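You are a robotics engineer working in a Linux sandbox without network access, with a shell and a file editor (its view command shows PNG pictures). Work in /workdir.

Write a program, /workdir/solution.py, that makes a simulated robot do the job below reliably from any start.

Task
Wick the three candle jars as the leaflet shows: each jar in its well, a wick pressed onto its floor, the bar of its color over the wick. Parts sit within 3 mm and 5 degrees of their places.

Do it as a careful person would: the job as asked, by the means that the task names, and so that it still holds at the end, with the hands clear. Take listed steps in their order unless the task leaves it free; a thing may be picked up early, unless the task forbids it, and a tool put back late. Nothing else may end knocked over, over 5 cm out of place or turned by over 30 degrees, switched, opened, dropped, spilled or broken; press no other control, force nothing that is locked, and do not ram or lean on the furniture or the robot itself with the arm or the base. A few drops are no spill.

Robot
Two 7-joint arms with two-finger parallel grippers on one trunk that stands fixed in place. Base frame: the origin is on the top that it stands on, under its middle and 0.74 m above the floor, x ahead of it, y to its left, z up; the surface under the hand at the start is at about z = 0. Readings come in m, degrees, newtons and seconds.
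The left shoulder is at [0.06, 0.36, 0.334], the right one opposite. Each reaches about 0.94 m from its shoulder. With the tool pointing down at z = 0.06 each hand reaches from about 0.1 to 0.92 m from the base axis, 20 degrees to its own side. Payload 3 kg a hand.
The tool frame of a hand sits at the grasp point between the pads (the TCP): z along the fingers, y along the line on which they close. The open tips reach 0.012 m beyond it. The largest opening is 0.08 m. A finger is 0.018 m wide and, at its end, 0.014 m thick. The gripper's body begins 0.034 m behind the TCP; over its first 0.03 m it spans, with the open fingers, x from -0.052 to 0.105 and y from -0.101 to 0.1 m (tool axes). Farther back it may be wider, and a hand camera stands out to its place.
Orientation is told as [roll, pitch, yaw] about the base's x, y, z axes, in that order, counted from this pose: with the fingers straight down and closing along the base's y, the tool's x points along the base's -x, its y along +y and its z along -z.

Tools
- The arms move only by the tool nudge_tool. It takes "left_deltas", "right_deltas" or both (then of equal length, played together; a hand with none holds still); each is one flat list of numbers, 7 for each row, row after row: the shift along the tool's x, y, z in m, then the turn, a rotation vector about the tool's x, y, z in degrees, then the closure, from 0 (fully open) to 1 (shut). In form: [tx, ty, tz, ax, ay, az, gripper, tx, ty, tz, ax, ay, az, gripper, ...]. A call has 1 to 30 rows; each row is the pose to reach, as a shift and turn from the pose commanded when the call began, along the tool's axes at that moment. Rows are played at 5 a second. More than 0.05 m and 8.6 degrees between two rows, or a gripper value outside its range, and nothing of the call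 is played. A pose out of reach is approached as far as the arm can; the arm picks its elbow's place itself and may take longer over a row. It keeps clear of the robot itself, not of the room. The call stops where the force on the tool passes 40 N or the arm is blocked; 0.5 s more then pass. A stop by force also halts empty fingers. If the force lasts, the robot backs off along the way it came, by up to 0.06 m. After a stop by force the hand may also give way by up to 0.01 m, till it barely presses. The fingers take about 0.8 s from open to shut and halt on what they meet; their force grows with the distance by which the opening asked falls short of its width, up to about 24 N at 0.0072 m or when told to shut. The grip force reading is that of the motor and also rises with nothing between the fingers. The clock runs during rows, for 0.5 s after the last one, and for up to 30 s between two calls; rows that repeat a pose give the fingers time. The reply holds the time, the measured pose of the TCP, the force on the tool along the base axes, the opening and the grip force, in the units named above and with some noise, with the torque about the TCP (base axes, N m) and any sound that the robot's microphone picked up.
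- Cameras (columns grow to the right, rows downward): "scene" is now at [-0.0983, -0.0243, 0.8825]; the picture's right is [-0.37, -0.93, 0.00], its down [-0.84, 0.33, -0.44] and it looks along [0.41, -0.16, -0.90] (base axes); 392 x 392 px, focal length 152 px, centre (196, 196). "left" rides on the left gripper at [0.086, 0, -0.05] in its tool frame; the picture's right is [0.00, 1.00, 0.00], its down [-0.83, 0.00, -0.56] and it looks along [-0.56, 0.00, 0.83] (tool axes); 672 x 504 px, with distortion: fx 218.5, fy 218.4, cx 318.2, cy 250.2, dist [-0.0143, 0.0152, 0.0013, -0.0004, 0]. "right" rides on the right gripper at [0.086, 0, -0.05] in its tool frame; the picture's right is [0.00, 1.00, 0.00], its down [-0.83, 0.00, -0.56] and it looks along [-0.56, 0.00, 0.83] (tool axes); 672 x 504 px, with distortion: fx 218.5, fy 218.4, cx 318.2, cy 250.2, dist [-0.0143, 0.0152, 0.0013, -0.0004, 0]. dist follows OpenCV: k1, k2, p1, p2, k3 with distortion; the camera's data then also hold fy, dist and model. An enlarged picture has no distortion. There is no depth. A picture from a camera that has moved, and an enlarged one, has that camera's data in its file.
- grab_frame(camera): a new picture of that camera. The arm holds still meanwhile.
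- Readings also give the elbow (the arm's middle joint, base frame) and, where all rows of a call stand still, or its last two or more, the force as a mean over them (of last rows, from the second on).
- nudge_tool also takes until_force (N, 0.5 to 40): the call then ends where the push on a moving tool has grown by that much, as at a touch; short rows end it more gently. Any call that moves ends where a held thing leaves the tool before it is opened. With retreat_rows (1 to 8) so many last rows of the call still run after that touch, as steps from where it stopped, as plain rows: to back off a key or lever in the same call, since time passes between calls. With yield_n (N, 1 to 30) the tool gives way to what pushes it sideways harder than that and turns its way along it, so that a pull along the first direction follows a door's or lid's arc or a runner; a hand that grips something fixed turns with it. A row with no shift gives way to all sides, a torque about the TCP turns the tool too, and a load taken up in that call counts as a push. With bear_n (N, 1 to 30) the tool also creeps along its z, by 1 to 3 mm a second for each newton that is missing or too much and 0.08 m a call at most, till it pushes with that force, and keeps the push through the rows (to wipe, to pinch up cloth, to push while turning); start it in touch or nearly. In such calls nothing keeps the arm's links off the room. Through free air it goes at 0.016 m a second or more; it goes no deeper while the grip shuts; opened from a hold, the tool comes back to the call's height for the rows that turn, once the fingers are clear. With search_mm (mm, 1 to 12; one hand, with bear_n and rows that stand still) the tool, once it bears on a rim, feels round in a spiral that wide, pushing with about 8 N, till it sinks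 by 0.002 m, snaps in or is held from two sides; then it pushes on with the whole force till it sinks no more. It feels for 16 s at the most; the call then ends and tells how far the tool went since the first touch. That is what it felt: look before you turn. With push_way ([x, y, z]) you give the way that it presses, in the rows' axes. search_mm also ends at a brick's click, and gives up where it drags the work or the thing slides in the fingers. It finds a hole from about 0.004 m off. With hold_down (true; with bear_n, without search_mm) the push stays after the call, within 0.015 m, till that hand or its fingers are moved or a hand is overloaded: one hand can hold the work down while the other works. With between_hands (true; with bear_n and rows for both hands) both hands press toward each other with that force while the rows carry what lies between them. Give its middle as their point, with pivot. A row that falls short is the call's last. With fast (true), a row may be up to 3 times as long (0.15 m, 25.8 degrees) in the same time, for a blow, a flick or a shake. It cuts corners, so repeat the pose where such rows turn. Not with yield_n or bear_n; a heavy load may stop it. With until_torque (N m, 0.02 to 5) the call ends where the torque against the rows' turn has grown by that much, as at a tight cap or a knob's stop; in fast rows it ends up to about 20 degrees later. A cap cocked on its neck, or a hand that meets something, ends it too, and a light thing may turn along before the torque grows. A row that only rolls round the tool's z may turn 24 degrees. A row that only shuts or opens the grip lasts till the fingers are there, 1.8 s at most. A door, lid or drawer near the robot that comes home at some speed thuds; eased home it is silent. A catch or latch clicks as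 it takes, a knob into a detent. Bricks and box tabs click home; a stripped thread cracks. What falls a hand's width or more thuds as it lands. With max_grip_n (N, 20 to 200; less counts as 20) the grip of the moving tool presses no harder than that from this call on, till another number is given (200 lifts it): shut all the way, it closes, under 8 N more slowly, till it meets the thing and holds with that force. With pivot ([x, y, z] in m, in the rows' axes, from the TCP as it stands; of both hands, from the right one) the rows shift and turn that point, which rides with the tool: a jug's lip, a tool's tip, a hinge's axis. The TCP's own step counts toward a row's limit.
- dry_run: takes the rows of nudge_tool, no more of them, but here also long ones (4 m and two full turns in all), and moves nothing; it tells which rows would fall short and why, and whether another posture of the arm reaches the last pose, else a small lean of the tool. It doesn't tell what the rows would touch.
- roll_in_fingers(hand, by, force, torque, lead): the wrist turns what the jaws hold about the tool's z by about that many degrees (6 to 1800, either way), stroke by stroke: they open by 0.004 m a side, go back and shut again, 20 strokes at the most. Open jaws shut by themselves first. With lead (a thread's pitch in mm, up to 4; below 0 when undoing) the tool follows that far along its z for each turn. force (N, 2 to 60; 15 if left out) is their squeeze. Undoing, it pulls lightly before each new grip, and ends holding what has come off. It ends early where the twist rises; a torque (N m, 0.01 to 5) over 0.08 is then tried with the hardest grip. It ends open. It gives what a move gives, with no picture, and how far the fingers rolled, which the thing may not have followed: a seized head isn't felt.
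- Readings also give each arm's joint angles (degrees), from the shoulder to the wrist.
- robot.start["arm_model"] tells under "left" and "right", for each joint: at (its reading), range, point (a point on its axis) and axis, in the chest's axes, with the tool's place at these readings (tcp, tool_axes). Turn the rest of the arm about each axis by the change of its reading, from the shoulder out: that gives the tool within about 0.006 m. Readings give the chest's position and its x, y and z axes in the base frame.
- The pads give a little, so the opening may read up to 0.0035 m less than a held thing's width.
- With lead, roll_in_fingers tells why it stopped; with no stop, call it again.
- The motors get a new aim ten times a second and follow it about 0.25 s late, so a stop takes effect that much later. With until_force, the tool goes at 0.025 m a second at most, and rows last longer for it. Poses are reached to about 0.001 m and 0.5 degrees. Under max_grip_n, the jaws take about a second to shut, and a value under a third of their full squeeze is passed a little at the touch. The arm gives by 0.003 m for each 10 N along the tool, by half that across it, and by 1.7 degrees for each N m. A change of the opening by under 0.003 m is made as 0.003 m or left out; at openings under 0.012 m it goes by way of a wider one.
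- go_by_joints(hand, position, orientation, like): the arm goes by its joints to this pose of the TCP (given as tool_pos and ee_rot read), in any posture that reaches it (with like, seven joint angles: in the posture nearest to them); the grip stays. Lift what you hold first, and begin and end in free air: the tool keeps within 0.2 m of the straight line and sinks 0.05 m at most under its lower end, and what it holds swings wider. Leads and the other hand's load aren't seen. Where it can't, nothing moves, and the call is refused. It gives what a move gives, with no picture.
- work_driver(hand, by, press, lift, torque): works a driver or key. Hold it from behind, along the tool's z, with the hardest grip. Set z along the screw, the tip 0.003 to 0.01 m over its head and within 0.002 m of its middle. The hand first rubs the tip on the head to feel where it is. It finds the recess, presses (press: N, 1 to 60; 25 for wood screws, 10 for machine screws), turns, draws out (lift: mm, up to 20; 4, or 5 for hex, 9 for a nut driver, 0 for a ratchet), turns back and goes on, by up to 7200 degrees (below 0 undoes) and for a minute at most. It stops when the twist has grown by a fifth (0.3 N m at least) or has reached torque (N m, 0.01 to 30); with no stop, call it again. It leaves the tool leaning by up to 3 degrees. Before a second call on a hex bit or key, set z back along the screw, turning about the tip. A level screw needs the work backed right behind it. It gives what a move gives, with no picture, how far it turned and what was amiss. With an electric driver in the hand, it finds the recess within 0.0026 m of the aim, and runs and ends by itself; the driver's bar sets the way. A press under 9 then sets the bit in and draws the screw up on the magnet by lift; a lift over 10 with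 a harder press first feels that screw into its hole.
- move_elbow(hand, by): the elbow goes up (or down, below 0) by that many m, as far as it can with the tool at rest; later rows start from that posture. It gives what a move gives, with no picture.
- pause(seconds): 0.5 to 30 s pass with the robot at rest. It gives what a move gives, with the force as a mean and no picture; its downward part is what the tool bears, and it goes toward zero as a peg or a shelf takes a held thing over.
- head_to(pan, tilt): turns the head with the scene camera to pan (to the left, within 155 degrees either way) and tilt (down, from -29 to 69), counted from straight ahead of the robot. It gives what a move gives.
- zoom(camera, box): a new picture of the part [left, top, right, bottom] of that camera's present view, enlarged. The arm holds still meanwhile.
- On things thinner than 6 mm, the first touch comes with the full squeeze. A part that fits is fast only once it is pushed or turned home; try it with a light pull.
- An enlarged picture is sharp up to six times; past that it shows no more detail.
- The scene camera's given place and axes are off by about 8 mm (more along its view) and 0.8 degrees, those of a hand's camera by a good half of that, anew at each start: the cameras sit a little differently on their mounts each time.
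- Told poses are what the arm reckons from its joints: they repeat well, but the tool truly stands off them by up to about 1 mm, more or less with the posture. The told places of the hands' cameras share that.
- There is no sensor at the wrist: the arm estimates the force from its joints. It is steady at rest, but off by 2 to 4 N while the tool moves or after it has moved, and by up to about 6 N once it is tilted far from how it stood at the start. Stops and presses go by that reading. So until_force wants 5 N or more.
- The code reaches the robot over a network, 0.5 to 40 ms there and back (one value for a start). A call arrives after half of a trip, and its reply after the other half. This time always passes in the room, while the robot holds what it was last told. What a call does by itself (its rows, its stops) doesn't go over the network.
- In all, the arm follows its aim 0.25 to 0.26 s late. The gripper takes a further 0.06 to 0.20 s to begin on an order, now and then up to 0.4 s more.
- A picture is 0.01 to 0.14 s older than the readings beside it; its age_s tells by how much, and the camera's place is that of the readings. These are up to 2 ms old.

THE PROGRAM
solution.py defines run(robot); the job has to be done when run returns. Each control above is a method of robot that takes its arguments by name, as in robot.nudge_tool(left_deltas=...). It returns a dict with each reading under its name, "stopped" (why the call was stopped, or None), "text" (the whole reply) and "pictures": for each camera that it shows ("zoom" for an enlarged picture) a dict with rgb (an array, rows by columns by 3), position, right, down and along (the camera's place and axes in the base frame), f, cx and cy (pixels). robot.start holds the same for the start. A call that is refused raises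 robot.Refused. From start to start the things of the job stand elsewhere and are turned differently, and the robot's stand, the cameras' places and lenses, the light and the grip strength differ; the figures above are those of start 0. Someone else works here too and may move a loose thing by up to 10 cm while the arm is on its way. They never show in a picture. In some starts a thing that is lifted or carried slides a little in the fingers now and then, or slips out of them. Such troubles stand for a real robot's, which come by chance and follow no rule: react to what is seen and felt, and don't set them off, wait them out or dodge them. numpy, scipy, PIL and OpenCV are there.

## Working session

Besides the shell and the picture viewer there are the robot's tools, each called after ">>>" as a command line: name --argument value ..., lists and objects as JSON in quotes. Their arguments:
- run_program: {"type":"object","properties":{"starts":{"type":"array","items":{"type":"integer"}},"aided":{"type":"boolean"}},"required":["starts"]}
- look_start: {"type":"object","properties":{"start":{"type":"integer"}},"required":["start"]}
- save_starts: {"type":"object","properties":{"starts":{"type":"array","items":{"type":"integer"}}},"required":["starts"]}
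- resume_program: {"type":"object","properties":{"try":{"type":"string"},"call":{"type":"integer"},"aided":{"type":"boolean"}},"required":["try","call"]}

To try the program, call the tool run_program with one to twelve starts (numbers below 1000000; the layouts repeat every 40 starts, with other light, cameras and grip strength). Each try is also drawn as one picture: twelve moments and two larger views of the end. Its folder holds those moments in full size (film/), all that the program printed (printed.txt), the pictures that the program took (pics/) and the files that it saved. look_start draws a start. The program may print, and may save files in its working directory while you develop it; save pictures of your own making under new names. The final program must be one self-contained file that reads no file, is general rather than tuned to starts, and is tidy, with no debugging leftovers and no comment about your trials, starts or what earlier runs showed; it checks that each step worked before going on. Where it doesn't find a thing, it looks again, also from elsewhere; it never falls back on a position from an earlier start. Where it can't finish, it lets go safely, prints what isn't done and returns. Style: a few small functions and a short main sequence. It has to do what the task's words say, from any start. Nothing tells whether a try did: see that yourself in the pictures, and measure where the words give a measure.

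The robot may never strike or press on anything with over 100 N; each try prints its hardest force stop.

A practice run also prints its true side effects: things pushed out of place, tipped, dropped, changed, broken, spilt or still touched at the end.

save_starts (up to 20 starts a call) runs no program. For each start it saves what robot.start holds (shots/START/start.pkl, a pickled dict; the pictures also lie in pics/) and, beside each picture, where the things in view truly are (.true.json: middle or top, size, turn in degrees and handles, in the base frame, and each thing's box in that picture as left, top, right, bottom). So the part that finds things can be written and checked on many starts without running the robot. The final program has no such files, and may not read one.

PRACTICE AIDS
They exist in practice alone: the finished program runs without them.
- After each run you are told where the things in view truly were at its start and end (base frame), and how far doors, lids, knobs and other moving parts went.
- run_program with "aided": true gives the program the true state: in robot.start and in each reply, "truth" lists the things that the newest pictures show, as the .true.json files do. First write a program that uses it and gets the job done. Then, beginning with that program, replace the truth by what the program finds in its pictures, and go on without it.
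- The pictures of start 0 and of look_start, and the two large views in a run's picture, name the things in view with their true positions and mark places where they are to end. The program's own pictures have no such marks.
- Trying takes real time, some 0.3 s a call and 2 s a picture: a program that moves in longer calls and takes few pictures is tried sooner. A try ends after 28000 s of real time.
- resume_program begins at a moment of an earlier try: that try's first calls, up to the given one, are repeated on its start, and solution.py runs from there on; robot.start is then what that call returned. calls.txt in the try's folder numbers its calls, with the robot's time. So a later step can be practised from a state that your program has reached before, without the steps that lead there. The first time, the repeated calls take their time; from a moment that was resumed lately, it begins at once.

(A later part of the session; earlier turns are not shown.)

```bash
cd /workdir && ls -la && ls src runs && cat src/a_head.py && cat src/b_vision.py
```

```text
total 13960
drwxr-xr-x  7 agent agent    4096 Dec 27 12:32 .
drwxr-xr-x 22 root  root     4096 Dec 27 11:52 ..
-rw-r--r--  1 agent agent     527 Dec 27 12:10 data.py
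-rw-r--r--  1 agent agent    2103 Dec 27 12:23 devlib.py
-rw-r--r--  1 agent agent    1806 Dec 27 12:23 exp.py
-rw-r--r--  1 agent agent    3653 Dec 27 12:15 fit_tray.py
-rw-r--r--  1 agent agent    1641 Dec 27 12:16 kin.py
-rw-r--r--  1 agent agent 4627113 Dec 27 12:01 m_scene0.png
-rw-r--r--  1 agent agent 4568625 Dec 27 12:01 m_scene1.png
-rw-r--r--  1 agent agent     593 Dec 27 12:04 mont.py
drwxr-xr-x  2 agent agent    4096 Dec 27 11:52 pics
drwxr-xr-x 10 agent agent    4096 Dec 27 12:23 runs
drwxr-xr-x 42 agent agent    4096 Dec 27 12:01 shots
-rw-r--r--  1 agent agent    3909 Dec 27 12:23 solution.py
drwxr-xr-x  2 agent agent    4096 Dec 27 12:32 src
drwxr-xr-x  3 agent agent    4096 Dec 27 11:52 start0
-rw-r--r--  1 agent agent     484 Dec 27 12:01 summ.py
-rw-r--r--  1 agent agent   31898 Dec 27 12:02 summ.txt
-rw-r--r--  1 agent agent    1143 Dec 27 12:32 t.py
-rw-r--r--  1 agent agent    1596 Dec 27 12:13 trayall.py
-rw-r--r--  1 agent agent    2482 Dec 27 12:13 trays.pkl
-rw-r--r--  1 agent agent 2978957 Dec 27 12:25 v.png
-rw-r--r--  1 agent agent 2004764 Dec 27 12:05 v1.png
runs:
002_start1
004_start7
005_start7
006_start7
007_start7
008_start7
009_start7
010_start7

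src:
a_head.py
b_vision.py
"""Wick three candle jars: the jars into their wells, a wick into each, then the bars.

A pose is [x, y, z, yaw, tilt] in metres and degrees; the tilt is about the pose's own y.
The hand's frame sits at the TCP, with z up the fingers and y along the closing line. The hand
works tilted, so that the arm reaches in close to its shoulder, the camera looks straight down
and a wick's end passes beside the palm.
"""
import itertools

import cv2
import numpy as np
from scipy import ndimage
from scipy.optimize import least_squares
from scipy.spatial.transform import Rotation

# Colour: jar radius, jar height, place of its well along the tray.
JARS = {"orange": (0.0225, 0.046, -0.095),
        "green": (0.0255, 0.058, -0.005),
        "blue": (0.0285, 0.070, 0.092)}
TRAY_TOP, WELL_FLOOR, JAR_FLOOR = 0.022, 0.010, 0.007
SCREWS = np.array([[x, y, 0.023] for x in (-0.0341, 0.0341) for y in (-0.1354, 0.1354)])
WICK_LENGTH, BAR_HEIGHT, BAR_FEET = 0.092, 0.015, 0.007
SOCKETS = [[0, y, 0.006] for y in (-0.055, 0, 0.055)]
FULLY_OPEN = 0.08
TILTS = (30, 39, 48)


class Trouble(Exception):
    """A step did not work out."""


# ---------------------------------------------------------------- geometry

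def frame(pose):
    """The 4 x 4 matrix of a pose, or those of a list of poses."""
    pose = np.asarray(pose, float)
    matrix = np.tile(np.eye(4), pose.shape[:-1] + (1, 1))
    matrix[..., :3, :3] = Rotation.from_euler("ZY", pose[..., 3:], degrees=True).as_matrix()
    matrix[..., :3, 3] = pose[..., :3]
    return matrix


def pose_of(matrix):
    """The pose nearest to a matrix."""
    yaw = np.arctan2(-matrix[0, 1], matrix[1, 1])
    tilt = np.arctan2(-matrix[2, 0], matrix[2, 2])
    return np.r_[matrix[:3, 3], np.degrees([yaw, tilt])]


def rigid(shift, turn):
    matrix = np.eye(4)
    matrix[:3, :3], matrix[:3, 3] = turn.as_matrix(), shift
    return matrix


def apply(matrix, points):
    return np.asarray(points) @ matrix[..., :3, :3].swapaxes(-1, -2) + matrix[..., None, :3, 3]


def raised(pose, by):
    return pose + np.array([0, 0, by, 0, 0])


def wrap(angle, period=360):
    return (angle + period / 2) % period - period / 2


def grid(*axes):
    return np.array(list(itertools.product(*axes)), float)


def apart(a, b):
    return np.hypot(a[0] - b[0], a[1] - b[1])


# ---------------------------------------------------------------- shapes

def ring(radius, low, high, count=36, centre=(0, 0), hole=False):
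    """Outline of a cylinder, as rows of [x, y, low z, high z, normal x, normal y]."""
    angle = np.linspace(0, 2 * np.pi, count, endpoint=False)
    normal = np.column_stack([np.cos(angle), np.sin(angle)])
    return np.column_stack([centre + radius * normal, np.full(count, low), np.full(count, high),
                            -normal if hole else normal])


def block(width, length, low, high, count=14, arch=0.0):
    """Outline of a block that is long in y; `arch` is the gap under its long sides."""
    along = np.linspace(-0.38 if arch else -0.47, 0.38 if arch else 0.47, count) * length
    across = np.linspace(-0.4, 0.4, max(5, count // 3)) * width
    return np.array([[s * width / 2, y, low + arch, high, s, 0] for s in (-1, 1) for y in along]
                    + [[x, s * length / 2, low, high, 0, s] for s in (-1, 1) for x in across])


class Shape:
    """What a thing looks like: its colour, its outline, and the flanks of a cylinder."""

    def __init__(self, colour, outline, flank_radius=0.0, flank_heights=()):
        self.colour, self.outline = colour, outline
        self.flank_radius, self.flank_heights = flank_radius, np.array(flank_heights)
        self.height = outline[:, 3].max()
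        self.corners = grid(*[(column.min(), column.max()) for column in
                              (outline[:, 0], outline[:, 1], outline[:, 2:4])])

    def silhouette(self, eyes):
        """Points on the silhouette and their outward normals, for each place of the eye."""
        xy, normal = self.outline[:, :2], self.outline[:, 4:]
        facing = ((eyes[:, None, :2] - xy) * normal).sum(-1) > 0
        z = np.where(facing, self.outline[:, 2], self.outline[:, 3])
        points = [np.dstack([xy + 0 * z[..., None], z])]
        normals = [np.dstack([normal + 0 * z[..., None], 0 * z])]
        distance = np.hypot(eyes[:, 0], eyes[:, 1])
        swing = np.arccos(np.minimum(1, self.flank_radius / np.maximum(distance, 1e-6)))
        for sign in (-1, 1):
            angle = np.arctan2(eyes[:, 1], eyes[:, 0]) + sign * swing
            out = np.column_stack([np.cos(angle), np.sin(angle), 0 * angle])[:, None]
            points.append(out * self.flank_radius + self.flank_heights[:, None] * [0, 0, 1])
            normals.append(out + 0 * points[-1])
        return np.hstack(points), np.hstack(normals)


def jar_shape(colour):
    radius, height, _ = JARS[colour]
    return Shape(colour, ring(radius - 0.0002, 0.0005, height - 0.0007, 48),
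                 radius, np.linspace(0.15, 0.85, 5) * height)


def bar_length(colour):
    return 2 * JARS[colour][0] + 0.013


def bar_shape(colour):
    return Shape(colour, block(0.02, bar_length(colour), 0, BAR_HEIGHT, arch=BAR_FEET))


def leaflet_shape():
    """The foot and the slanted sides of the leaflet, which leans back along its x."""
    foot = [[0, y, 0, 0, -1, 0] for y in np.linspace(-0.2, 0.2, 24)]
    sides = [[0.572 * z, s * 0.21, z, z, 0, s] for s in (-1, 1) for z in np.linspace(0.03, 0.25, 10)]
    return Shape("paper", np.array(foot + sides))


TRAY = Shape("wood", block(0.088, 0.29, 0, TRAY_TOP, 30))
SCREW = Shape("wood", ring(0.0035, 0.0225, 0.023, 16, hole=True))
HOLDER = Shape("brown", block(0.05, 0.17, 0, 0.014, 20))
WICK = Shape("any", np.vstack([ring(0.01, 0.0005, 0.0005, 24),
                               ring(0.0015, 0.06, WICK_LENGTH, 14)]),
             0.0015, np.linspace(0.012, 0.088, 14))
LEAFLET = leaflet_shape()


# ---------------------------------------------------------------- seeing

def colour_map(rgb, colour):
    """How strongly each pixel shows a colour; a step of 1 is a clear edge."""
    total = rgb.sum(-1) + 0.1
    r, g, b = np.moveaxis(rgb, -1, 0) / total
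    if colour == "any":
        return np.dstack([3 * np.log(total), 12 * (r - b), 12 * (g - b)])
    if colour == "paper":
        return 3 * np.log(total) - 8 * np.abs(r - b)
    strength = {"orange": 6 * (r - b), "blue": 8 * (b - r), "green": 12 * (g - np.maximum(r, b)),
                "wood": 12 * np.minimum(g - b, 0.15), "brown": 12 * np.minimum(r - g, 0.2)}
    return np.maximum(strength[colour], 0)


class Picture:
    """An undistorted, white-balanced picture with the place of its camera."""

    def __init__(self, data, white=255.0, correction=np.eye(4)):
        self.rgb = (data["rgb"] / white).astype(np.float32)
        self.f, self.centre = data["f"], np.array([data["cx"], data["cy"]])
        self.told = np.eye(4)
        self.told[:3] = np.column_stack([data[k] for k in ("right", "down", "along", "position")])
        self.eye = self.told @ correction
        self.maps = {}

    def pixels(self, points, eye=None):
        eye = self.eye if eye is None else eye
        seen = (points - eye[:3, 3]) @ eye[:3, :3]
        return self.centre + self.f * seen[..., :2] / np.maximum(seen[..., 2:], 1e-3)

    def sample(self, image, points):
        """The image's values at a 2-d array of points; NaN out of view."""
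        where = np.clip(self.pixels(points) - 0.5, -9, 9999).astype(np.float32)
        return cv2.remap(image, where, None, cv2.INTER_LINEAR, borderValue=(np.nan,) * 4)

    def grey(self, around):
        """The colour of the table top about a place, for the white balance."""
        spots = grid(*[np.linspace(-0.15, 0.15, 31)] * 2, [0]) + [*around[:2], 0]
        return np.nanmedian(self.sample(self.rgb, spots[None])[0], axis=0) * 255 * 2

    def hide(self, points):
        """Grey out what lies within the hull of these points."""
        hull = cv2.convexHull(np.clip(self.pixels(points), -9999, 9999).astype(np.int32))
        cv2.fillConvexPoly(self.rgb, hull, (0.5, 0.5, 0.5))
        self.maps = {}

    def map(self, colour, blur):
        blur = round(float(np.clip(blur, 0.5, 12)), 1)
        if (colour, blur) not in self.maps:
            self.maps[colour, blur] = cv2.GaussianBlur(colour_map(self.rgb, colour), (0, 0), blur)
        return self.maps[colour, blur]

    def score(self, shape, poses, width, within=np.eye(4)):
        """How much of the shape's silhouette shows as an edge, for each pose (up to 1)."""
        frames = within @ frame(poses)
        eyes = apply(np.linalg.inv(frames), self.eye[None, :3, 3])[:, 0]
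        points, normals = shape.silhouette(eyes)
        pixel = np.median(np.linalg.norm(eyes, axis=1)) / self.f
        width = max(width, pixel)
        image = self.map(shape.colour, 0.6 * width / pixel)
        step = (self.sample(image, apply(frames, points - width * normals))
                - self.sample(image, apply(frames, points + width * normals)))
        if step.ndim == 3:
            step = np.linalg.norm(step, axis=2)
        return np.nan_to_num(np.tanh(step)).mean(1)

    def fit(self, shape, pose, reach, finest=0.0005, within=np.eye(4)):
        """The best pose within about `reach` (one for each coordinate) of a guess, and its score."""
        pose, step = np.array(pose, float), np.array(reach, float) / 2
        moves = grid(*[(0, -1, 1, -2, 2) if r else (0,) for r in reach])
        while True:
            poses = pose + moves * step
            scores = self.score(shape, poses, max(step[:2].max(), finest), within)
            pose, step = poses[scores.argmax()], step / 2
            if step[:2].max() < finest / 8:
                return pose, self.score(shape, [pose], max(finest, 0.0012), within)[0]

    def spots(self, shape, size, count):
        """The places on the table where the shape's colour stands out most."""
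        cell = size / 4
        ground = np.stack(np.meshgrid(np.arange(-0.15, 0.95, cell), np.arange(-0.85, 0.85, cell),
                                      [shape.height * 0.8], indexing="ij"), -1)[:, :, 0]
        top = self.sample(self.map(shape.colour, 1), ground)
        top = np.minimum(np.nan_to_num(top), 3)
        blob = cv2.GaussianBlur(top, (0, 0), 1.5) - 0.7 * cv2.GaussianBlur(top, (0, 0), 6)
        peaks = (blob == ndimage.maximum_filter(blob, 5)) & (blob > 0.2)
        return ground[peaks][np.argsort(-blob[peaks])[:count]]

    def search(self, shape, size, turns=(0,), count=12):
        """The best match of a shape anywhere on the table, and its score."""
        offsets = np.arange(-4, 5) * size / 5
        near = grid(offsets, offsets, [0], turns, [0])
        rough = []
        for x, y, _ in self.spots(shape, size, count):
            scores = self.score(shape, near + [x, y, 0, 0, 0], size / 5)
            rough.append((scores.max(), near[scores.argmax()] + [x, y, 0, 0, 0]))
        reach = [size / 4, size / 4, 0, 8 * (len(turns) > 1), 0]
        fits = [self.fit(shape, pose, reach, 0.001) for _, pose in sorted(rough, key=lambda r: -r[0])[:3]]
        return max(fits, key=lambda fit: fit[1], default=(None, 0))

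    def leaflet(self):
        """The leaflet's pose; it faces the robot, so its x points away from it."""
        best = []
        for yaw in range(-75, 76, 5):
            poses = grid(np.arange(0.2, 0.8, 0.02), np.arange(-0.4, 0.4, 0.02), [0], [yaw], [0])
            scores = self.score(LEAFLET, poses, 0.014)
            best.append((scores.max(), poses[scores.argmax()]))
        fits = [self.fit(LEAFLET, pose, [0.02, 0.02, 0, 5, 0], 0.003)
                for _, pose in sorted(best, key=lambda b: -b[0])[:5]]
        return max(fits, key=lambda fit: fit[1])
```

```bash
cd /workdir && cat devlib.py && cat exp.py && cat t.py && cat data.py && cat mont.py && cat summ.txt | head -60
```

```text
import numpy as np, cv2, pickle
from scipy.spatial.transform import Rotation as Rot
R0=np.diag([-1.,1,-1])
def rot(r,p,y): return Rot.from_euler('xyz',[r,p,y],degrees=True).as_matrix()@R0
class Arm:
    def __init__(s,robot,side):
        s.r=robot; s.side=side; s.read(robot.start); s.g=max(0,1-s.w/0.08) if s.w>0.07 else 1.0
    def read(s,d):
        s.last=d; s.p=np.array(d[s.side+'_tool_pos']); s.R=rot(*d[s.side+'_ee_rot']); s.w=d[s.side+'_grip_width']; s.F=np.array(d[s.side+'_wrist_force'])
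    def rows(s,p,R,g,step=0.04,astep=8):
        t=s.R.T@(np.array(p)-s.p); a=Rot.from_matrix(s.R.T@R).as_rotvec(degrees=True)
        n=int(max(1,np.ceil(np.linalg.norm(t)/step),np.ceil(np.linalg.norm(a)/astep)))
        return [[*(t*k/n),*(a*k/n),g] for k in range(1,n+1)]
    def go(s,p=None,R=None,g=None,step=0.04,**kw):
        p=s.p if p is None else p; R=s.R if R is None else R
        if g is not None: s.g=g
        while True:
            rows=s.rows(p,R,s.g,step)
            d=s.r.nudge_tool(**{s.side+'_deltas':[float(x) for r in rows[:30] for x in r]},**kw); s.read(d)
            if len(rows)<=30 or d['stopped']: break
        print('go',np.round(p,4),'->',s.p,d[s.side+'_ee_rot'],'w',s.w,'F',s.F,d['stopped'],'t',d['time_s'],list(d.get('pictures',{})))
        return d
    def zoom(s,box): return s.r.zoom(camera=s.side,box=box)['pictures']['zoom']
def thing(robot,name): return [t for t in robot.start['truth'] if t['name']==name]
def dry(A,poses):
    rows=[]
    for p,R in poses:
        rows+=[*(A.R.T@(np.array(p)-A.p)),*Rot.from_matrix(A.R.T@R).as_rotvec(degrees=True),A.g]
    return A.r.dry_run(**{A.side+'_deltas':[float(x) for x in rows]})
def fine(A,p,R):
    for k in range(3):
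        A.go(p,R)
        if np.linalg.norm(A.p-p)<0.0005: break
def tr(d,*names):
    for t in d.get('truth',[]):
        if any(n in t['name'] for n in names): print('   TRUE',t['name'],t['centre'],t['yaw'],t['tilt'],t['foot_top_z'])
def snd(d): print('   ',[l for l in d['text'].split('\n') if not l.startswith(('left_','right_','right j','chest','head','time'))], d['right_grasp_force'])
def run(robot):
    L=Arm(robot,'left'); A=Arm(robot,'right')
    L.go([0.45,0.05,0.45])
    a=np.radians(-45.59); u=np.array([np.cos(a),np.sin(a),0]); c=np.array([0.30566,-0.28814,0]); Z=np.array([0,0,1.])
    well=c-0.095*u; T=30; Rw=rot(0,T,44.4)
    def pic(*n):
        d=robot.zoom(camera='right',box=[198,200,438,420]); tr(d,*n)
    j=np.array(thing(robot,'orange candle jar')[0]['centre'])*[1,1,0]
    R=rot(0,T,54)
    A.go([.42,-.3,.2],rot(0,T,10)); A.go(j+Z*.1,R); pic('orange c'); fine(A,j+Z*.036,R); pic(); A.go(g=1); snd(A.last)
    A.go(j+Z*.08); pic('orange c'); fine(A,well+Z*.068,Rw); pic('orange c'); print(A.last['right_joint angles'])
    snd(A.go(well+Z*.04,Rw,until_force=8)); pic('orange c'); A.go(g=0.2); A.go(well+Z*.15); pic('orange c')
    w=np.array(thing(robot,'wick')[0]['centre'])*[1,1,0]; R=rot(0,T,-18+90)
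    A.go(w+Z*.15,R,g=.7); pic('wick'); fine(A,w+Z*.088,R); pic(); A.go(g=1); snd(A.last); A.go(w+Z*.16); pic('wick')
    A.go(well+Z*.16,Rw); pic('wick'); fine(A,well+Z*.11,Rw); pic('wick'); print(A.last['right_joint angles'])
    snd(A.go(well+Z*.09,Rw,until_force=6)); pic('wick')
    snd(A.go(well+Z*.09,Rw,until_force=8)); snd(robot.pause(seconds=1)); pic('wick')
    A.go(A.p+Z*.008); pic('wick','orange c'); A.go(A.p-Z*.004); A.go(g=.7); A.go(well+Z*.16); pic('wick','orange c')
    b=thing(robot,'orange centering bar')[0]; p=np.array(b['centre'])*[1,1,0]; R=rot(0,T,b['yaw']+90)
    A.go(p+Z*.16,R,g=0); A.go(p+Z*.07,R); pic('orange c'); fine(A,p+Z*.018,R); pic(); A.go(g=1); snd(A.last); A.go(p+Z*.14); pic('orange c')
    fine(A,well+Z*.135,Rw); pic('orange c'); snd(A.go(well+Z*.1,Rw,until_force=5)); pic('orange c');snd(A.go(well+Z*.06,Rw,until_force=5)); pic('orange c','wick')
    A.go(g=0.1); pic('orange c'); A.go(well+Z*.15); pic('orange c','wick')
from data import *
import time,pickle
exec(open('src/a_head.py').read()+open('src/b_vision.py').read())
np.set_printoptions(precision=1,suppress=True,linewidth=200)
trays=pickle.load(open('trays.pkl','rb'))
for s in range(40):
    d=start(s)['pictures']['scene']; T={t['name']:t for t in truth(s)}
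    t0=time.time()
    p=Picture(d); p=Picture(d,p.grey([0.2,0]))
    lf,sc=p.leaflet(); t=T['leaflet']; L=frame([*t['centre'][:2],0,t['yaw']+90,0]); e=lf[:2]-apply(L,[[-.0965,0,0]])[0,:2]
    o=f"{s} leaf {e*1000} {wrap(lf[3]-t['yaw']-90):.0f} {sc:.2f}"
    p.hide(apply(frame(lf),[[-.01,.22,0],[-.01,-.22,0],[.15,.22,.27],[.15,-.22,.27]]))
    tr,sc=p.search(TRAY,0.08,range(0,180,6)); o+=f" tray {np.linalg.norm(tr[:2]-trays[s][0])*1000:.0f} {sc:.2f}"
    for n,sh,size,turns in [('wick holder',HOLDER,.05,range(0,180,10))]+[(c+' candle jar',jar_shape(c),.04,[0]) for c in JARS]+[(c+' centering bar',bar_shape(c),.02,range(0,180,15)) for c in JARS]:
        q,sc=p.search(sh,size,turns)
        o+=f" |{n[0]}{n[-3]} "+(f"{apart(q,T[n]['centre'])*1000:.0f} {sc:.2f}" if q is not None and n in T else '-')
    print(o,f'{time.time()-t0:.1f}s')
import json,pickle,numpy as np,glob,cv2,os
def start(s): return pickle.load(open(f'/workdir/shots/{s}/start.pkl','rb'))
def truth(s):
    T={}
    for c in ('scene','left','right'):
        for t in json.load(open(f'/workdir/shots/{s}/pics/000_{c}.true.json'))['things']:
            T[(t['name'],tuple(t['centre']))]=t
    return list(T.values())
def loadpic(f):
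    c=json.load(open(f[:-4]+'.json')); c={k:(np.array(v) if isinstance(v,list) else v) for k,v in c.items()}
    c['rgb']=cv2.imread(f)[:,:,::-1].copy(); return c
import sys,glob
from PIL import Image, ImageDraw
def mont(fs,cols=3,w=672,h=506,out='/workdir/v.png'):
    rows=(len(fs)+cols-1)//cols
    W=Image.new('RGB',(w*cols,h*rows))
    for i,f in enumerate(fs):
        im=Image.open(f).convert('RGB'); k=min(w/im.width,h/im.height); im=im.resize((int(im.width*k),int(im.height*k)),Image.LANCZOS)
        ImageDraw.Draw(im).text((3,3),'/'.join(f.split('/')[-3:]),fill=(255,255,0))
        W.paste(im,((i%cols)*w,(i//cols)*h))
    W.save(out)
if __name__=='__main__':
    cols=int(sys.argv[1]); w=int(sys.argv[2]); mont(sys.argv[3:],cols,w,w*506//672)
== 0 L [0.4851, -0.0132, 0.2538] R [0.4209, -0.4802, 0.2423] [-21.4, 64.1] [-0.0983 -0.0243  0.8825]
    blue candle jar (0.073, -0.112, 0.035) [0.057, 0.057, 0.07] 76.0
    blue centering bar (0.637, -0.547, 0.008) [0.07, 0.02, 0.015] 93.0
    green candle jar (0.106, 0.058, 0.029) [0.051, 0.051, 0.058] -27.0
    green centering bar (0.529, -0.262, 0.008) [0.064, 0.02, 0.015] -91.0
    leaflet (0.507, -0.008, 0.133) [0.42, 0.193, 0.265] -48.0
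    orange candle jar (0.324, -0.091, 0.023) [0.045, 0.045, 0.046] 53.0
    orange centering bar (0.479, -0.64, 0.008) [0.058, 0.02, 0.015] 68.0
    wick (0.351, -0.452, 0.052) [0.02, 0.02, 0.092] -20.0
    wick (0.402, -0.47, 0.052) [0.02, 0.02, 0.092] -20.0
    wick (0.454, -0.489, 0.052) [0.02, 0.02, 0.092] -20.0
    wick holder (0.402, -0.47, 0.007) [0.17, 0.05, 0.014] -20.0
== 1 L [0.4309, 0.5482, 0.2672] R [0.4821, 0.0535, 0.2684] [20.3, 62.6] [-0.0959  0.0237  0.8843]
    blue candle jar (0.391, 0.46, 0.035) [0.057, 0.057, 0.07] 77.0
    blue centering bar (0.256, 0.09, 0.008) [0.07, 0.02, 0.015] -49.0
    green candle jar (0.48, 0.393, 0.029) [0.051, 0.051, 0.058] -44.0
    green centering bar (0.053, 0.144, 0.008) [0.064, 0.02, 0.015] -128.0
    leaflet (0.589, 0.074, 0.133) [0.42, 0.193, 0.265] -128.0
    orange candle jar (0.575, 0.502, 0.023) [0.045, 0.045, 0.046] 41.0
    orange centering bar (0.294, -0.146, 0.008) [0.058, 0.02, 0.015] -115.0
    wick holder (0.161, -0.032, 0.007) [0.17, 0.05, 0.014] -117.0
== 2 L [0.5546, -0.034, 0.2841] R [0.4151, -0.4687, 0.2639] [-23.9, 60.9] [-0.0954 -0.0287  0.8864]
    blue candle jar (0.365, -0.192, 0.035) [0.057, 0.057, 0.07] 114.0
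    blue centering bar (0.442, -0.241, 0.008) [0.07, 0.02, 0.015] -39.0
    green candle jar (0.203, 0.1, 0.029) [0.051, 0.051, 0.058] -136.0
    green centering bar (0.487, -0.605, 0.008) [0.064, 0.02, 0.015] 105.0
    leaflet (0.536, -0.031, 0.133) [0.42, 0.193, 0.265] -52.0
    orange candle jar (0.166, -0.118, 0.023) [0.045, 0.045, 0.046] -31.0
    orange centering bar (0.751, -0.443, 0.008) [0.058, 0.02, 0.015] -138.0
    wick (0.536, -0.358, 0.052) [0.02, 0.02, 0.092] -15.0
    wick (0.589, -0.372, 0.052) [0.02, 0.02, 0.092] -15.0
    wick (0.642, -0.387, 0.052) [0.02, 0.02, 0.092] -15.0
    wick holder (0.589, -0.372, 0.007) [0.17, 0.05, 0.014] -15.0
== 3 L [0.4849, -0.0243, 0.2651] R [0.402, -0.4682, 0.3508] [-17.3, 51.3] [-0.0814 -0.0245  0.8993]
    blue candle jar (0.278, -0.095, 0.035) [0.057, 0.057, 0.07] -97.0
    blue centering bar (0.309, -0.498, 0.008) [0.07, 0.02, 0.015] 77.0
    green candle jar (0.387, -0.266, 0.029) [0.051, 0.051, 0.058] -71.0
    green centering bar (0.489, -0.25, 0.008) [0.064, 0.02, 0.015] -45.0
    leaflet (0.564, -0.032, 0.133) [0.42, 0.193, 0.265] -57.0
    orange candle jar (0.212, 0.02, 0.023) [0.045, 0.045, 0.046] -103.0
    orange centering bar (0.685, -0.305, 0.008) [0.058, 0.02, 0.015] 45.0
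    wick (0.557, -0.359, 0.052) [0.02, 0.02, 0.092] -41.0
    wick (0.598, -0.395, 0.052) [0.02, 0.02, 0.092] -41.0
    wick (0.64, -0.432, 0.052) [0.02, 0.02, 0.092] -41.0
    wick holder (0.598, -0.395, 0.007) [0.17, 0.05, 0.014] -41.0
== 4 L [0.4845, -0.0278, 0.3334] R [0.4586, -0.4875, 0.2832] [-35.8, 62.3] [-0.1042 -0.0403  0.8846]
    blue candle jar (0.38, -0.26, 0.035) [0.057, 0.057, 0.07] -29.0
    blue centering bar (0.597, -0.555, 0.008) [0.07, 0.02, 0.015] 69.0
    green candle jar (0.132, -0.06, 0.029) [0.051, 0.051, 0.058] -6.0
    green centering bar (0.274, -0.414, 0.008) [0.064, 0.02, 0.015] -133.0
    leaflet (0.552, -0.02, 0.133) [0.42, 0.193, 0.265] -29.0
    orange candle jar (0.333, -0.169, 0.023) [0.045, 0.045, 0.046] 60.0
    orange centering bar (0.655, -0.487, 0.008) [0.058, 0.02, 0.015] -135.0
    wick (0.543, -0.34, 0.052) [0.02, 0.02, 0.092] -62.0
    wick (0.569, -0.388, 0.052) [0.02, 0.02, 0.092] -62.0
    wick (0.595, -0.437, 0.052) [0.02, 0.02, 0.092] -62.0
    wick holder (0.569, -0.388, 0.007) [0.17, 0.05, 0.014] -62.0
== 5 L [0.5526, -0.0886, 0.3213] R [0.3275, -0.4584, 0.3142] [-19.0, 63.3] [-0.0962 -0.022   0.8835]
    blue candle jar (0.393, -0.244, 0.035) [0.057, 0.057, 0.07] 109.0
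    blue centering bar (0.512, -0.29, 0.008) [0.07, 0.02, 0.015] -76.0
```

View /workdir/start0/pics/000_scene.png

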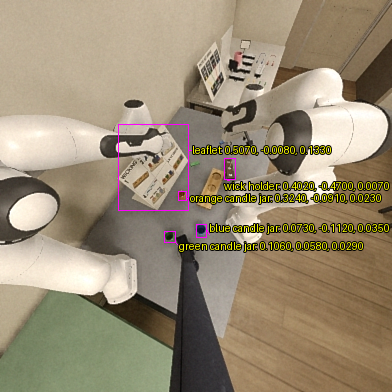

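```bash
cd /workdir && ls runs/010_start7/pics | head -80 && python3 mont.py 4 480 runs/010_start7/pics/0{05,08,14,19,22,26,32,48,52,56,65,74}*zoom*.png; cat runs/010_start7/printed.txt | cut -c1-260 | head -120
```

```text
000_left.json
000_left.png
000_right.json
000_right.png
000_scene.json
000_scene.png
005_zoom.json
005_zoom.png
008_zoom.json
008_zoom.png
011_zoom.json
011_zoom.png
014_zoom.json
014_zoom.png
016_zoom.json
016_zoom.png
019_zoom.json
019_zoom.png
022_zoom.json
022_zoom.png
026_zoom.json
026_zoom.png
029_zoom.json
029_zoom.png
032_zoom.json
032_zoom.png
036_zoom.json
036_zoom.png
038_zoom.json
038_zoom.png
042_zoom.json
042_zoom.png
044_zoom.json
044_zoom.png
048_zoom.json
048_zoom.png
052_zoom.json
052_zoom.png
056_zoom.json
056_zoom.png
060_zoom.json
060_zoom.png
065_zoom.json
065_zoom.png
067_zoom.json
067_zoom.png
069_zoom.json
069_zoom.png
072_zoom.json
072_zoom.png
074_zoom.json
074_zoom.png
go [0.45 0.05 0.45] -> [0.4497 0.0498 0.4499] [-0.2, -0.1, 0.0] w 0.0799 F [-0.3 -0.7 -2.2] None t 1.8 []
go [ 0.42 -0.3   0.2 ] -> [ 0.4195 -0.2995  0.1994] [-0.1, 30.0, 9.9] w 0.0799 F [0.3 0.  0.4] None t 3.4 []
go [ 0.248 -0.099  0.1  ] -> [ 0.2477 -0.0995  0.1014] [-0.2, 30.0, 54.0] w 0.0799 F [1.  1.5 2.2] None t 5.6 []
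   TRUE orange candle jar [0.248, -0.099, 0.023] -118.0 0 [0.0, 0.046]
   TRUE orange centering bar [0.48, -0.232, 0.008] -112.0 0 [0.0, 0.015]
go [ 0.248 -0.099  0.036] -> [ 0.2485 -0.0991  0.0356] [0.3, 30.2, 54.1] w 0.0799 F [0.6 0.9 1.2] None t 6.5 []
go [ 0.248 -0.099  0.036] -> [ 0.2478 -0.0986  0.0361] [0.2, 30.0, 54.1] w 0.0799 F [0.7 0.4 0.7] None t 7.2 []
go [ 0.2478 -0.0986  0.0361] -> [ 0.2478 -0.0987  0.0361] [0.2, 29.6, 54.0] w 0.0443 F [0.7 0.3 0.4] None t 8.9 []
    [] 28.0
go [ 0.248 -0.099  0.08 ] -> [ 0.2477 -0.099   0.0799] [0.2, 29.6, 54.0] w 0.0443 F [ 0.7 -0.2 -0.5] None t 9.8 []
   TRUE orange candle jar [0.247, -0.099, 0.067] -118.0 0 [0.044, 0.09]
   TRUE orange centering bar [0.48, -0.232, 0.008] -112.0 0 [0.0, 0.015]
go [ 0.2392 -0.2203  0.068 ] -> [ 0.2392 -0.2204  0.0682] [-0.3, 30.2, 44.3] w 0.0443 F [0.1 0.8 0.5] None t 11.2 []
   TRUE orange candle jar [0.239, -0.221, 0.055] -128.0 1 [0.032, 0.079]
   TRUE orange centering bar [0.48, -0.232, 0.008] -112.0 0 [0.0, 0.015]
[8.6, 1.6, 30.2, 165.9, -5.6, 42.9, -0.3]
go [ 0.2392 -0.2203  0.04  ] -> [ 0.2393 -0.2207  0.0459] [-0.3, 29.9, 44.3] w 0.0443 F [ 0.6 -0.1  1.6] stopped in row 1 (right hand): the force on the tool changed by as much as was asked; the commanded pose now lies on the row's line, as far along as the to
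    ["stopped in row 1 (right hand): the force on the tool changed by as much as was asked; the commanded pose now lies on the row's line, as far along as the tool got"] 28.3
   TRUE orange candle jar [0.239, -0.221, 0.033] -128.0 0 [0.01, 0.056]
   TRUE orange centering bar [0.48, -0.232, 0.008] -112.0 0 [0.0, 0.015]
go [ 0.2393 -0.2207  0.0459] -> [ 0.2397 -0.2203  0.0457] [-0.3, 29.9, 44.3] w 0.0643 F [0.  0.  0.3] None t 14.0 []
go [ 0.2392 -0.2203  0.15  ] -> [ 0.2391 -0.2203  0.1498] [-0.3, 29.6, 44.4] w 0.0643 F [0.  0.3 1.2] None t 15.1 []
   TRUE orange candle jar [0.239, -0.221, 0.033] -128.0 0 [0.01, 0.056]
   TRUE orange centering bar [0.48, -0.232, 0.008] -112.0 0 [0.0, 0.015]
go [ 0.537 -0.446  0.15 ] -> [ 0.5363 -0.4468  0.1482] [0.4, 30.3, 71.8] w 0.0241 F [-0.4  1.  -0.4] None t 17.8 []
   TRUE wick [0.537, -0.446, 0.052] -18.0 0 [0.006, 0.098]
   TRUE wick [0.589, -0.463, 0.052] -18.0 0 [0.006, 0.098]
   TRUE wick [0.642, -0.48, 0.052] -18.0 0 [0.006, 0.098]
   TRUE wick holder [0.589, -0.463, 0.007] -18.0 0 [0.0, 0.014]
go [ 0.537 -0.446  0.088] -> [ 0.5385 -0.4458  0.0885] [0.1, 29.8, 72.1] w 0.0241 F [1.3 1.6 0.8] None t 18.8 []
go [ 0.537 -0.446  0.088] -> [ 0.5359 -0.4462  0.0877] [0.1, 29.7, 72.2] w 0.0241 F [1.  0.9 0.4] None t 19.5 []
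go [ 0.537 -0.446  0.088] -> [ 0.5375 -0.4461  0.0878] [-0.2, 30.4, 72.0] w 0.0241 F [0.6 0.7 1.1] None t 20.2 []
go [ 0.5375 -0.4461  0.0878] -> [ 0.5375 -0.4461  0.0877] [-0.2, 30.4, 72.0] w 0.0025 F [0.5 0.7 1.1] None t 21.4 []
    [] 28.6
go [ 0.537 -0.446  0.16 ] -> [ 0.5366 -0.446   0.1597] [-0.1, 30.3, 72.0] w 0.0025 F [ 1.2  0.7 -0.2] None t 22.3 []
   TRUE wick [0.536, -0.446, 0.124] -18.0 0 [0.078, 0.17]
   TRUE wick [0.589, -0.463, 0.052] -18.0 0 [0.006, 0.098]
   TRUE wick [0.642, -0.48, 0.052] -18.0 0 [0.006, 0.098]
   TRUE wick holder [0.589, -0.463, 0.007] -18.0 0 [0.0, 0.014]
go [ 0.2392 -0.2203  0.16  ] -> [ 0.2387 -0.2211  0.1605] [-0.1, 30.1, 44.3] w 0.0025 F [1.3 0.7 0.9] None t 24.9 []
   TRUE wick [0.238, -0.221, 0.124] -46.0 0 [0.078, 0.17]
   TRUE wick [0.589, -0.463, 0.052] -18.0 0 [0.006, 0.098]
   TRUE wick [0.642, -0.48, 0.052] -18.0 0 [0.006, 0.098]
go [ 0.2392 -0.2203  0.11  ] -> [ 0.2395 -0.2194  0.1102] [-0.1, 30.0, 44.4] w 0.0025 F [-0.1  0.2  2. ] None t 25.9 []
go [ 0.2392 -0.2203  0.11  ] -> [ 0.2394 -0.2206  0.1095] [0.0, 30.0, 44.3] w 0.0025 F [0.5 0.4 0. ] None t 26.6 []
go [ 0.2392 -0.2203  0.11  ] -> [ 0.2392 -0.2202  0.1095] [0.0, 30.1, 44.4] w 0.0025 F [0.3 1.  0.1] None t 27.3 []
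   TRUE wick [0.239, -0.22, 0.074] -46.0 0 [0.028, 0.12]
   TRUE wick [0.589, -0.463, 0.052] -18.0 0 [0.006, 0.098]
   TRUE wick [0.642, -0.48, 0.052] -18.0 0 [0.006, 0.098]
   TRUE wick holder [0.589, -0.463, 0.007] -18.0 0 [0.0, 0.014]
[10.0, -9.7, 31.7, 166.6, 3.6, 51.8, -7.5]
go [ 0.2392 -0.2203  0.09  ] -> [ 0.2387 -0.2202  0.0991] [0.0, 30.1, 44.4] w 0.0025 F [ 0.9 -0.4  0.6] stopped in row 1 (right hand): the force on the tool changed by as much as was asked; the commanded pose now lies on the row's line, as far along as the too
    ['heard: snap', "stopped in row 1 (right hand): the force on the tool changed by as much as was asked; the commanded pose now lies on the row's line, as far along as the tool got"] 28.0
   TRUE wick [0.239, -0.22, 0.063] -45.0 0 [0.017, 0.109]
   TRUE wick [0.589, -0.463, 0.052] -18.0 0 [0.006, 0.098]
   TRUE wick [0.642, -0.48, 0.052] -18.0 0 [0.006, 0.098]
   TRUE wick holder [0.589, -0.463, 0.007] -18.0 0 [0.0, 0.014]
go [ 0.2392 -0.2203  0.09  ] -> [ 0.2393 -0.2197  0.0989] [-0.1, 30.0, 44.3] w 0.0025 F [0.7 0.1 2. ] stopped in row 1 (right hand): the force on the tool changed by as much as was asked; the commanded pose now lies on the row's line, as far along as the tool 
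    ["stopped in row 1 (right hand): the force on the tool changed by as much as was asked; the commanded pose now lies on the row's line, as far along as the tool got"] 28.0
    [] 27.7
   TRUE wick [0.239, -0.22, 0.063] -45.0 0 [0.017, 0.109]
   TRUE wick [0.589, -0.463, 0.052] -18.0 0 [0.006, 0.098]
   TRUE wick [0.642, -0.48, 0.052] -18.0 0 [0.006, 0.098]
   TRUE wick holder [0.589, -0.463, 0.007] -18.0 0 [0.0, 0.014]
go [ 0.2393 -0.2197  0.1069] -> [ 0.239 -0.22   0.106] [-0.1, 30.0, 44.3] w 0.0025 F [ 1.5  0.1 -0.5] None t 31.9 []
   TRUE orange candle jar [0.239, -0.221, 0.04] -128.0 0 [0.017, 0.064]
   TRUE orange centering bar [0.48, -0.232, 0.008] -112.0 0 [0.0, 0.015]
   TRUE wick [0.239, -0.22, 0.071] -45.0 0 [0.024, 0.117]
   TRUE wick [0.589, -0.463, 0.052] -18.0 0 [0.006, 0.098]
   TRUE wick [0.642, -0.48, 0.052] -18.0 0 [0.006, 0.098]
   TRUE wick holder [0.589, -0.463, 0.007] -18.0 0 [0.0, 0.014]
go [ 0.239 -0.22   0.102] -> [ 0.2393 -0.2196  0.1024] [-0.1, 30.0, 44.3] w 0.0025 F [ 1.3 -0.2  1. ] None t 32.7 []
go [ 0.2393 -0.2196  0.1024] -> [ 0.2394 -0.2196  0.1023] [-0.1, 30.0, 44.3] w 0.0236 F [ 1.2 -0.2  1.6] None t 33.8 []
go [ 0.2392 -0.2203  0.16  ] -> [ 0.2387 -0.2206  0.1601] [0.0, 29.8, 44.3] w 0.0236 F [ 0.2 -0.3  1.4] None t 34.7 []
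   TRUE orange candle jar [0.238, -0.221, 0.033] -128.0 0 [0.01, 0.056]
   TRUE orange centering bar [0.48, -0.232, 0.008] -112.0 0 [0.0, 0.015]
   TRUE wick [0.238, -0.221, 0.063] -45.0 0 [0.017, 0.109]
   TRUE wick [0.589, -0.463, 0.052] -18.0 0 [0.006, 0.098]
   TRUE wick [0.642, -0.48, 0.052] -18.0 0 [0.006, 0.098]
go [ 0.48  -0.232  0.16 ] -> [ 0.4809 -0.2316  0.1595] [0.2, 30.3, -21.8] w 0.0797 F [ 0.1  1.  -0.1] None t 37.1 []
go [ 0.48  -0.232  0.07 ] -> [ 0.4797 -0.2327  0.0696] [-0.3, 30.1, -21.9] w 0.0797 F [0.9 0.2 0.9] None t 38.2 []
   TRUE orange candle jar [0.238, -0.221, 0.033] -128.0 0 [0.01, 0.056]
   TRUE orange centering bar [0.48, -0.232, 0.008] -112.0 0 [0.0, 0.015]
go [ 0.48  -0.232  0.018] -> [ 0.4804 -0.2313  0.0186] [0.0, 29.6, -22.3] w 0.0797 F [-0.1  0.5  0.5] None t 39.2 []
go [ 0.48  -0.232  0.018] -> [ 0.4794 -0.232   0.0184] [0.2, 30.0, -21.7] w 0.0797 F [-0.2  0.2  0.1] None t 39.9 []
go [ 0.48  -0.232  0.018] -> [ 0.4804 -0.2326  0.0176] [0.2, 30.0, -21.7] w 0.0797 F [0.1 0.4 0.7] None t 40.6 []
go [ 0.4804 -0.2326  0.0176] -> [ 0.4804 -0.2322  0.0175] [-0.3, 30.1, -22.0] w 0.058 F [ 0.4 -0.2  0.6] None t 42.3 []
    [] 27.8
go [ 0.48  -0.232  0.14 ] -> [ 0.4795 -0.2324  0.14  ] [-0.3, 30.1, -22.0] w 0.058 F [ 0.1 -0.5  0. ] None t 43.6 []
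   TRUE orange candle jar [0.238, -0.221, 0.033] -128.0 0 [0.01, 0.056]
   TRUE orange centering bar [0.478, -0.232, 0.13] -112.0 0 [0.122, 0.137]
go [ 0.2392 -0.2203  0.135 ] -> [ 0.2396 -0.2198  0.1354] [-0.2, 30.1, 44.3] w 0.058 F [1.8 0.8 0.1] None t 46.0 []
go [ 0.2392 -0.2203  0.135 ] -> [ 0.2395 -0.22    0.1345] [0.4, 29.7, 44.5] w 0.058 F [0.9 1.1 0.1] None t 46.7 []
go [ 0.2392 -0.2203  0.135 ] -> [ 0.2395 -0.22    0.1351] [-0.1, 30.2, 44.2] w 0.058 F [0.7 0.8 0.9] None t 47.4 []
   TRUE orange candle jar [0.238, -0.221, 0.033] -128.0 0 [0.01, 0.056]
   TRUE orange centering bar [0.239, -0.221, 0.125] -46.0 0 [0.117, 0.133]
go [ 0.2392 -0.2203  0.1   ] -> [ 0.239  -0.2207  0.1002] [-0.1, 29.7, 44.3] w 0.058 F [ 1.  -0.6  1.8] None t 49.4 []
    [] 28.1
   TRUE orange candle jar [0.238, -0.221, 0.033] -128.0 0 [0.01, 0.056]
   TRUE orange centering bar [0.238, -0.222, 0.09] -46.0 0 [0.083, 0.098]
go [ 0.2392 -0.2203  0.06  ] -> [ 0.2386 -0.2201  0.0665] [-0.2, 29.7, 44.2] w 0.058 F [ 0.9 -0.3  2.6] stopped in row 2 (right hand): the force on the tool changed by as much as was asked; the commanded pose now lies on the row's line, as far along as the too
    ["stopped in row 2 (right hand): the force on the tool changed by as much as was asked; the commanded pose now lies on the row's line, as far along as the tool got"] 27.9
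   TRUE orange candle jar [0.238, -0.221, 0.033] -128.0 0 [0.01, 0.056]
   TRUE orange centering bar [0.238, -0.221, 0.057] -46.0 0 [0.049, 0.064]
   TRUE wick [0.238, -0.221, 0.063] -45.0 0 [0.017, 0.109]
   TRUE wick [0.589, -0.463, 0.052] -18.0 0 [0.006, 0.098]
   TRUE wick [0.642, -0.48, 0.052] -18.0 0 [0.006, 0.098]
   TRUE wick holder [0.589, -0.463, 0.007] -18.0 0 [0.0, 0.014]
go [ 0.2386 -0.2201  0.0665] -> [ 0.2386 -0.22    0.0664] [-0.2, 30.2, 44.2] w 0.0718 F [1.3 0.4 0.9] None t 52.7 []
   TRUE orange candle jar [0.238, -0.221, 0.033] -128.0 0 [0.01, 0.056]
   TRUE orange centering bar [0.238, -0.221, 0.057] -46.0 0 [0.049, 0.064]
go [ 0.2392 -0.2203  0.15  ] -> [ 0.2387 -0.2207  0.1499] [-0.2, 30.0, 44.3] w 0.0718 F [1.  1.2 0. ] None t 53.8 []
   TRUE orange candle jar [0.238, -0.221, 0.033] -128.0 0 [0.01, 0.056]
   TRUE orange centering bar [0.238, -0.221, 0.057] -46.0 0 [0.049, 0.064]
   TRUE wick [0.238, -0.221, 0.063] -45.0 0 [0.017, 0.109]
   TRUE wick [0.589, -0.463, 0.052] -18.0 0 [0.006, 0.098]
   TRUE wick [0.642, -0.48, 0.052] -18.0 0 [0.006, 0.098]
   TRUE wick holder [0.589, -0.463, 0.007] -18.0 0 [0.0, 0.014]
```

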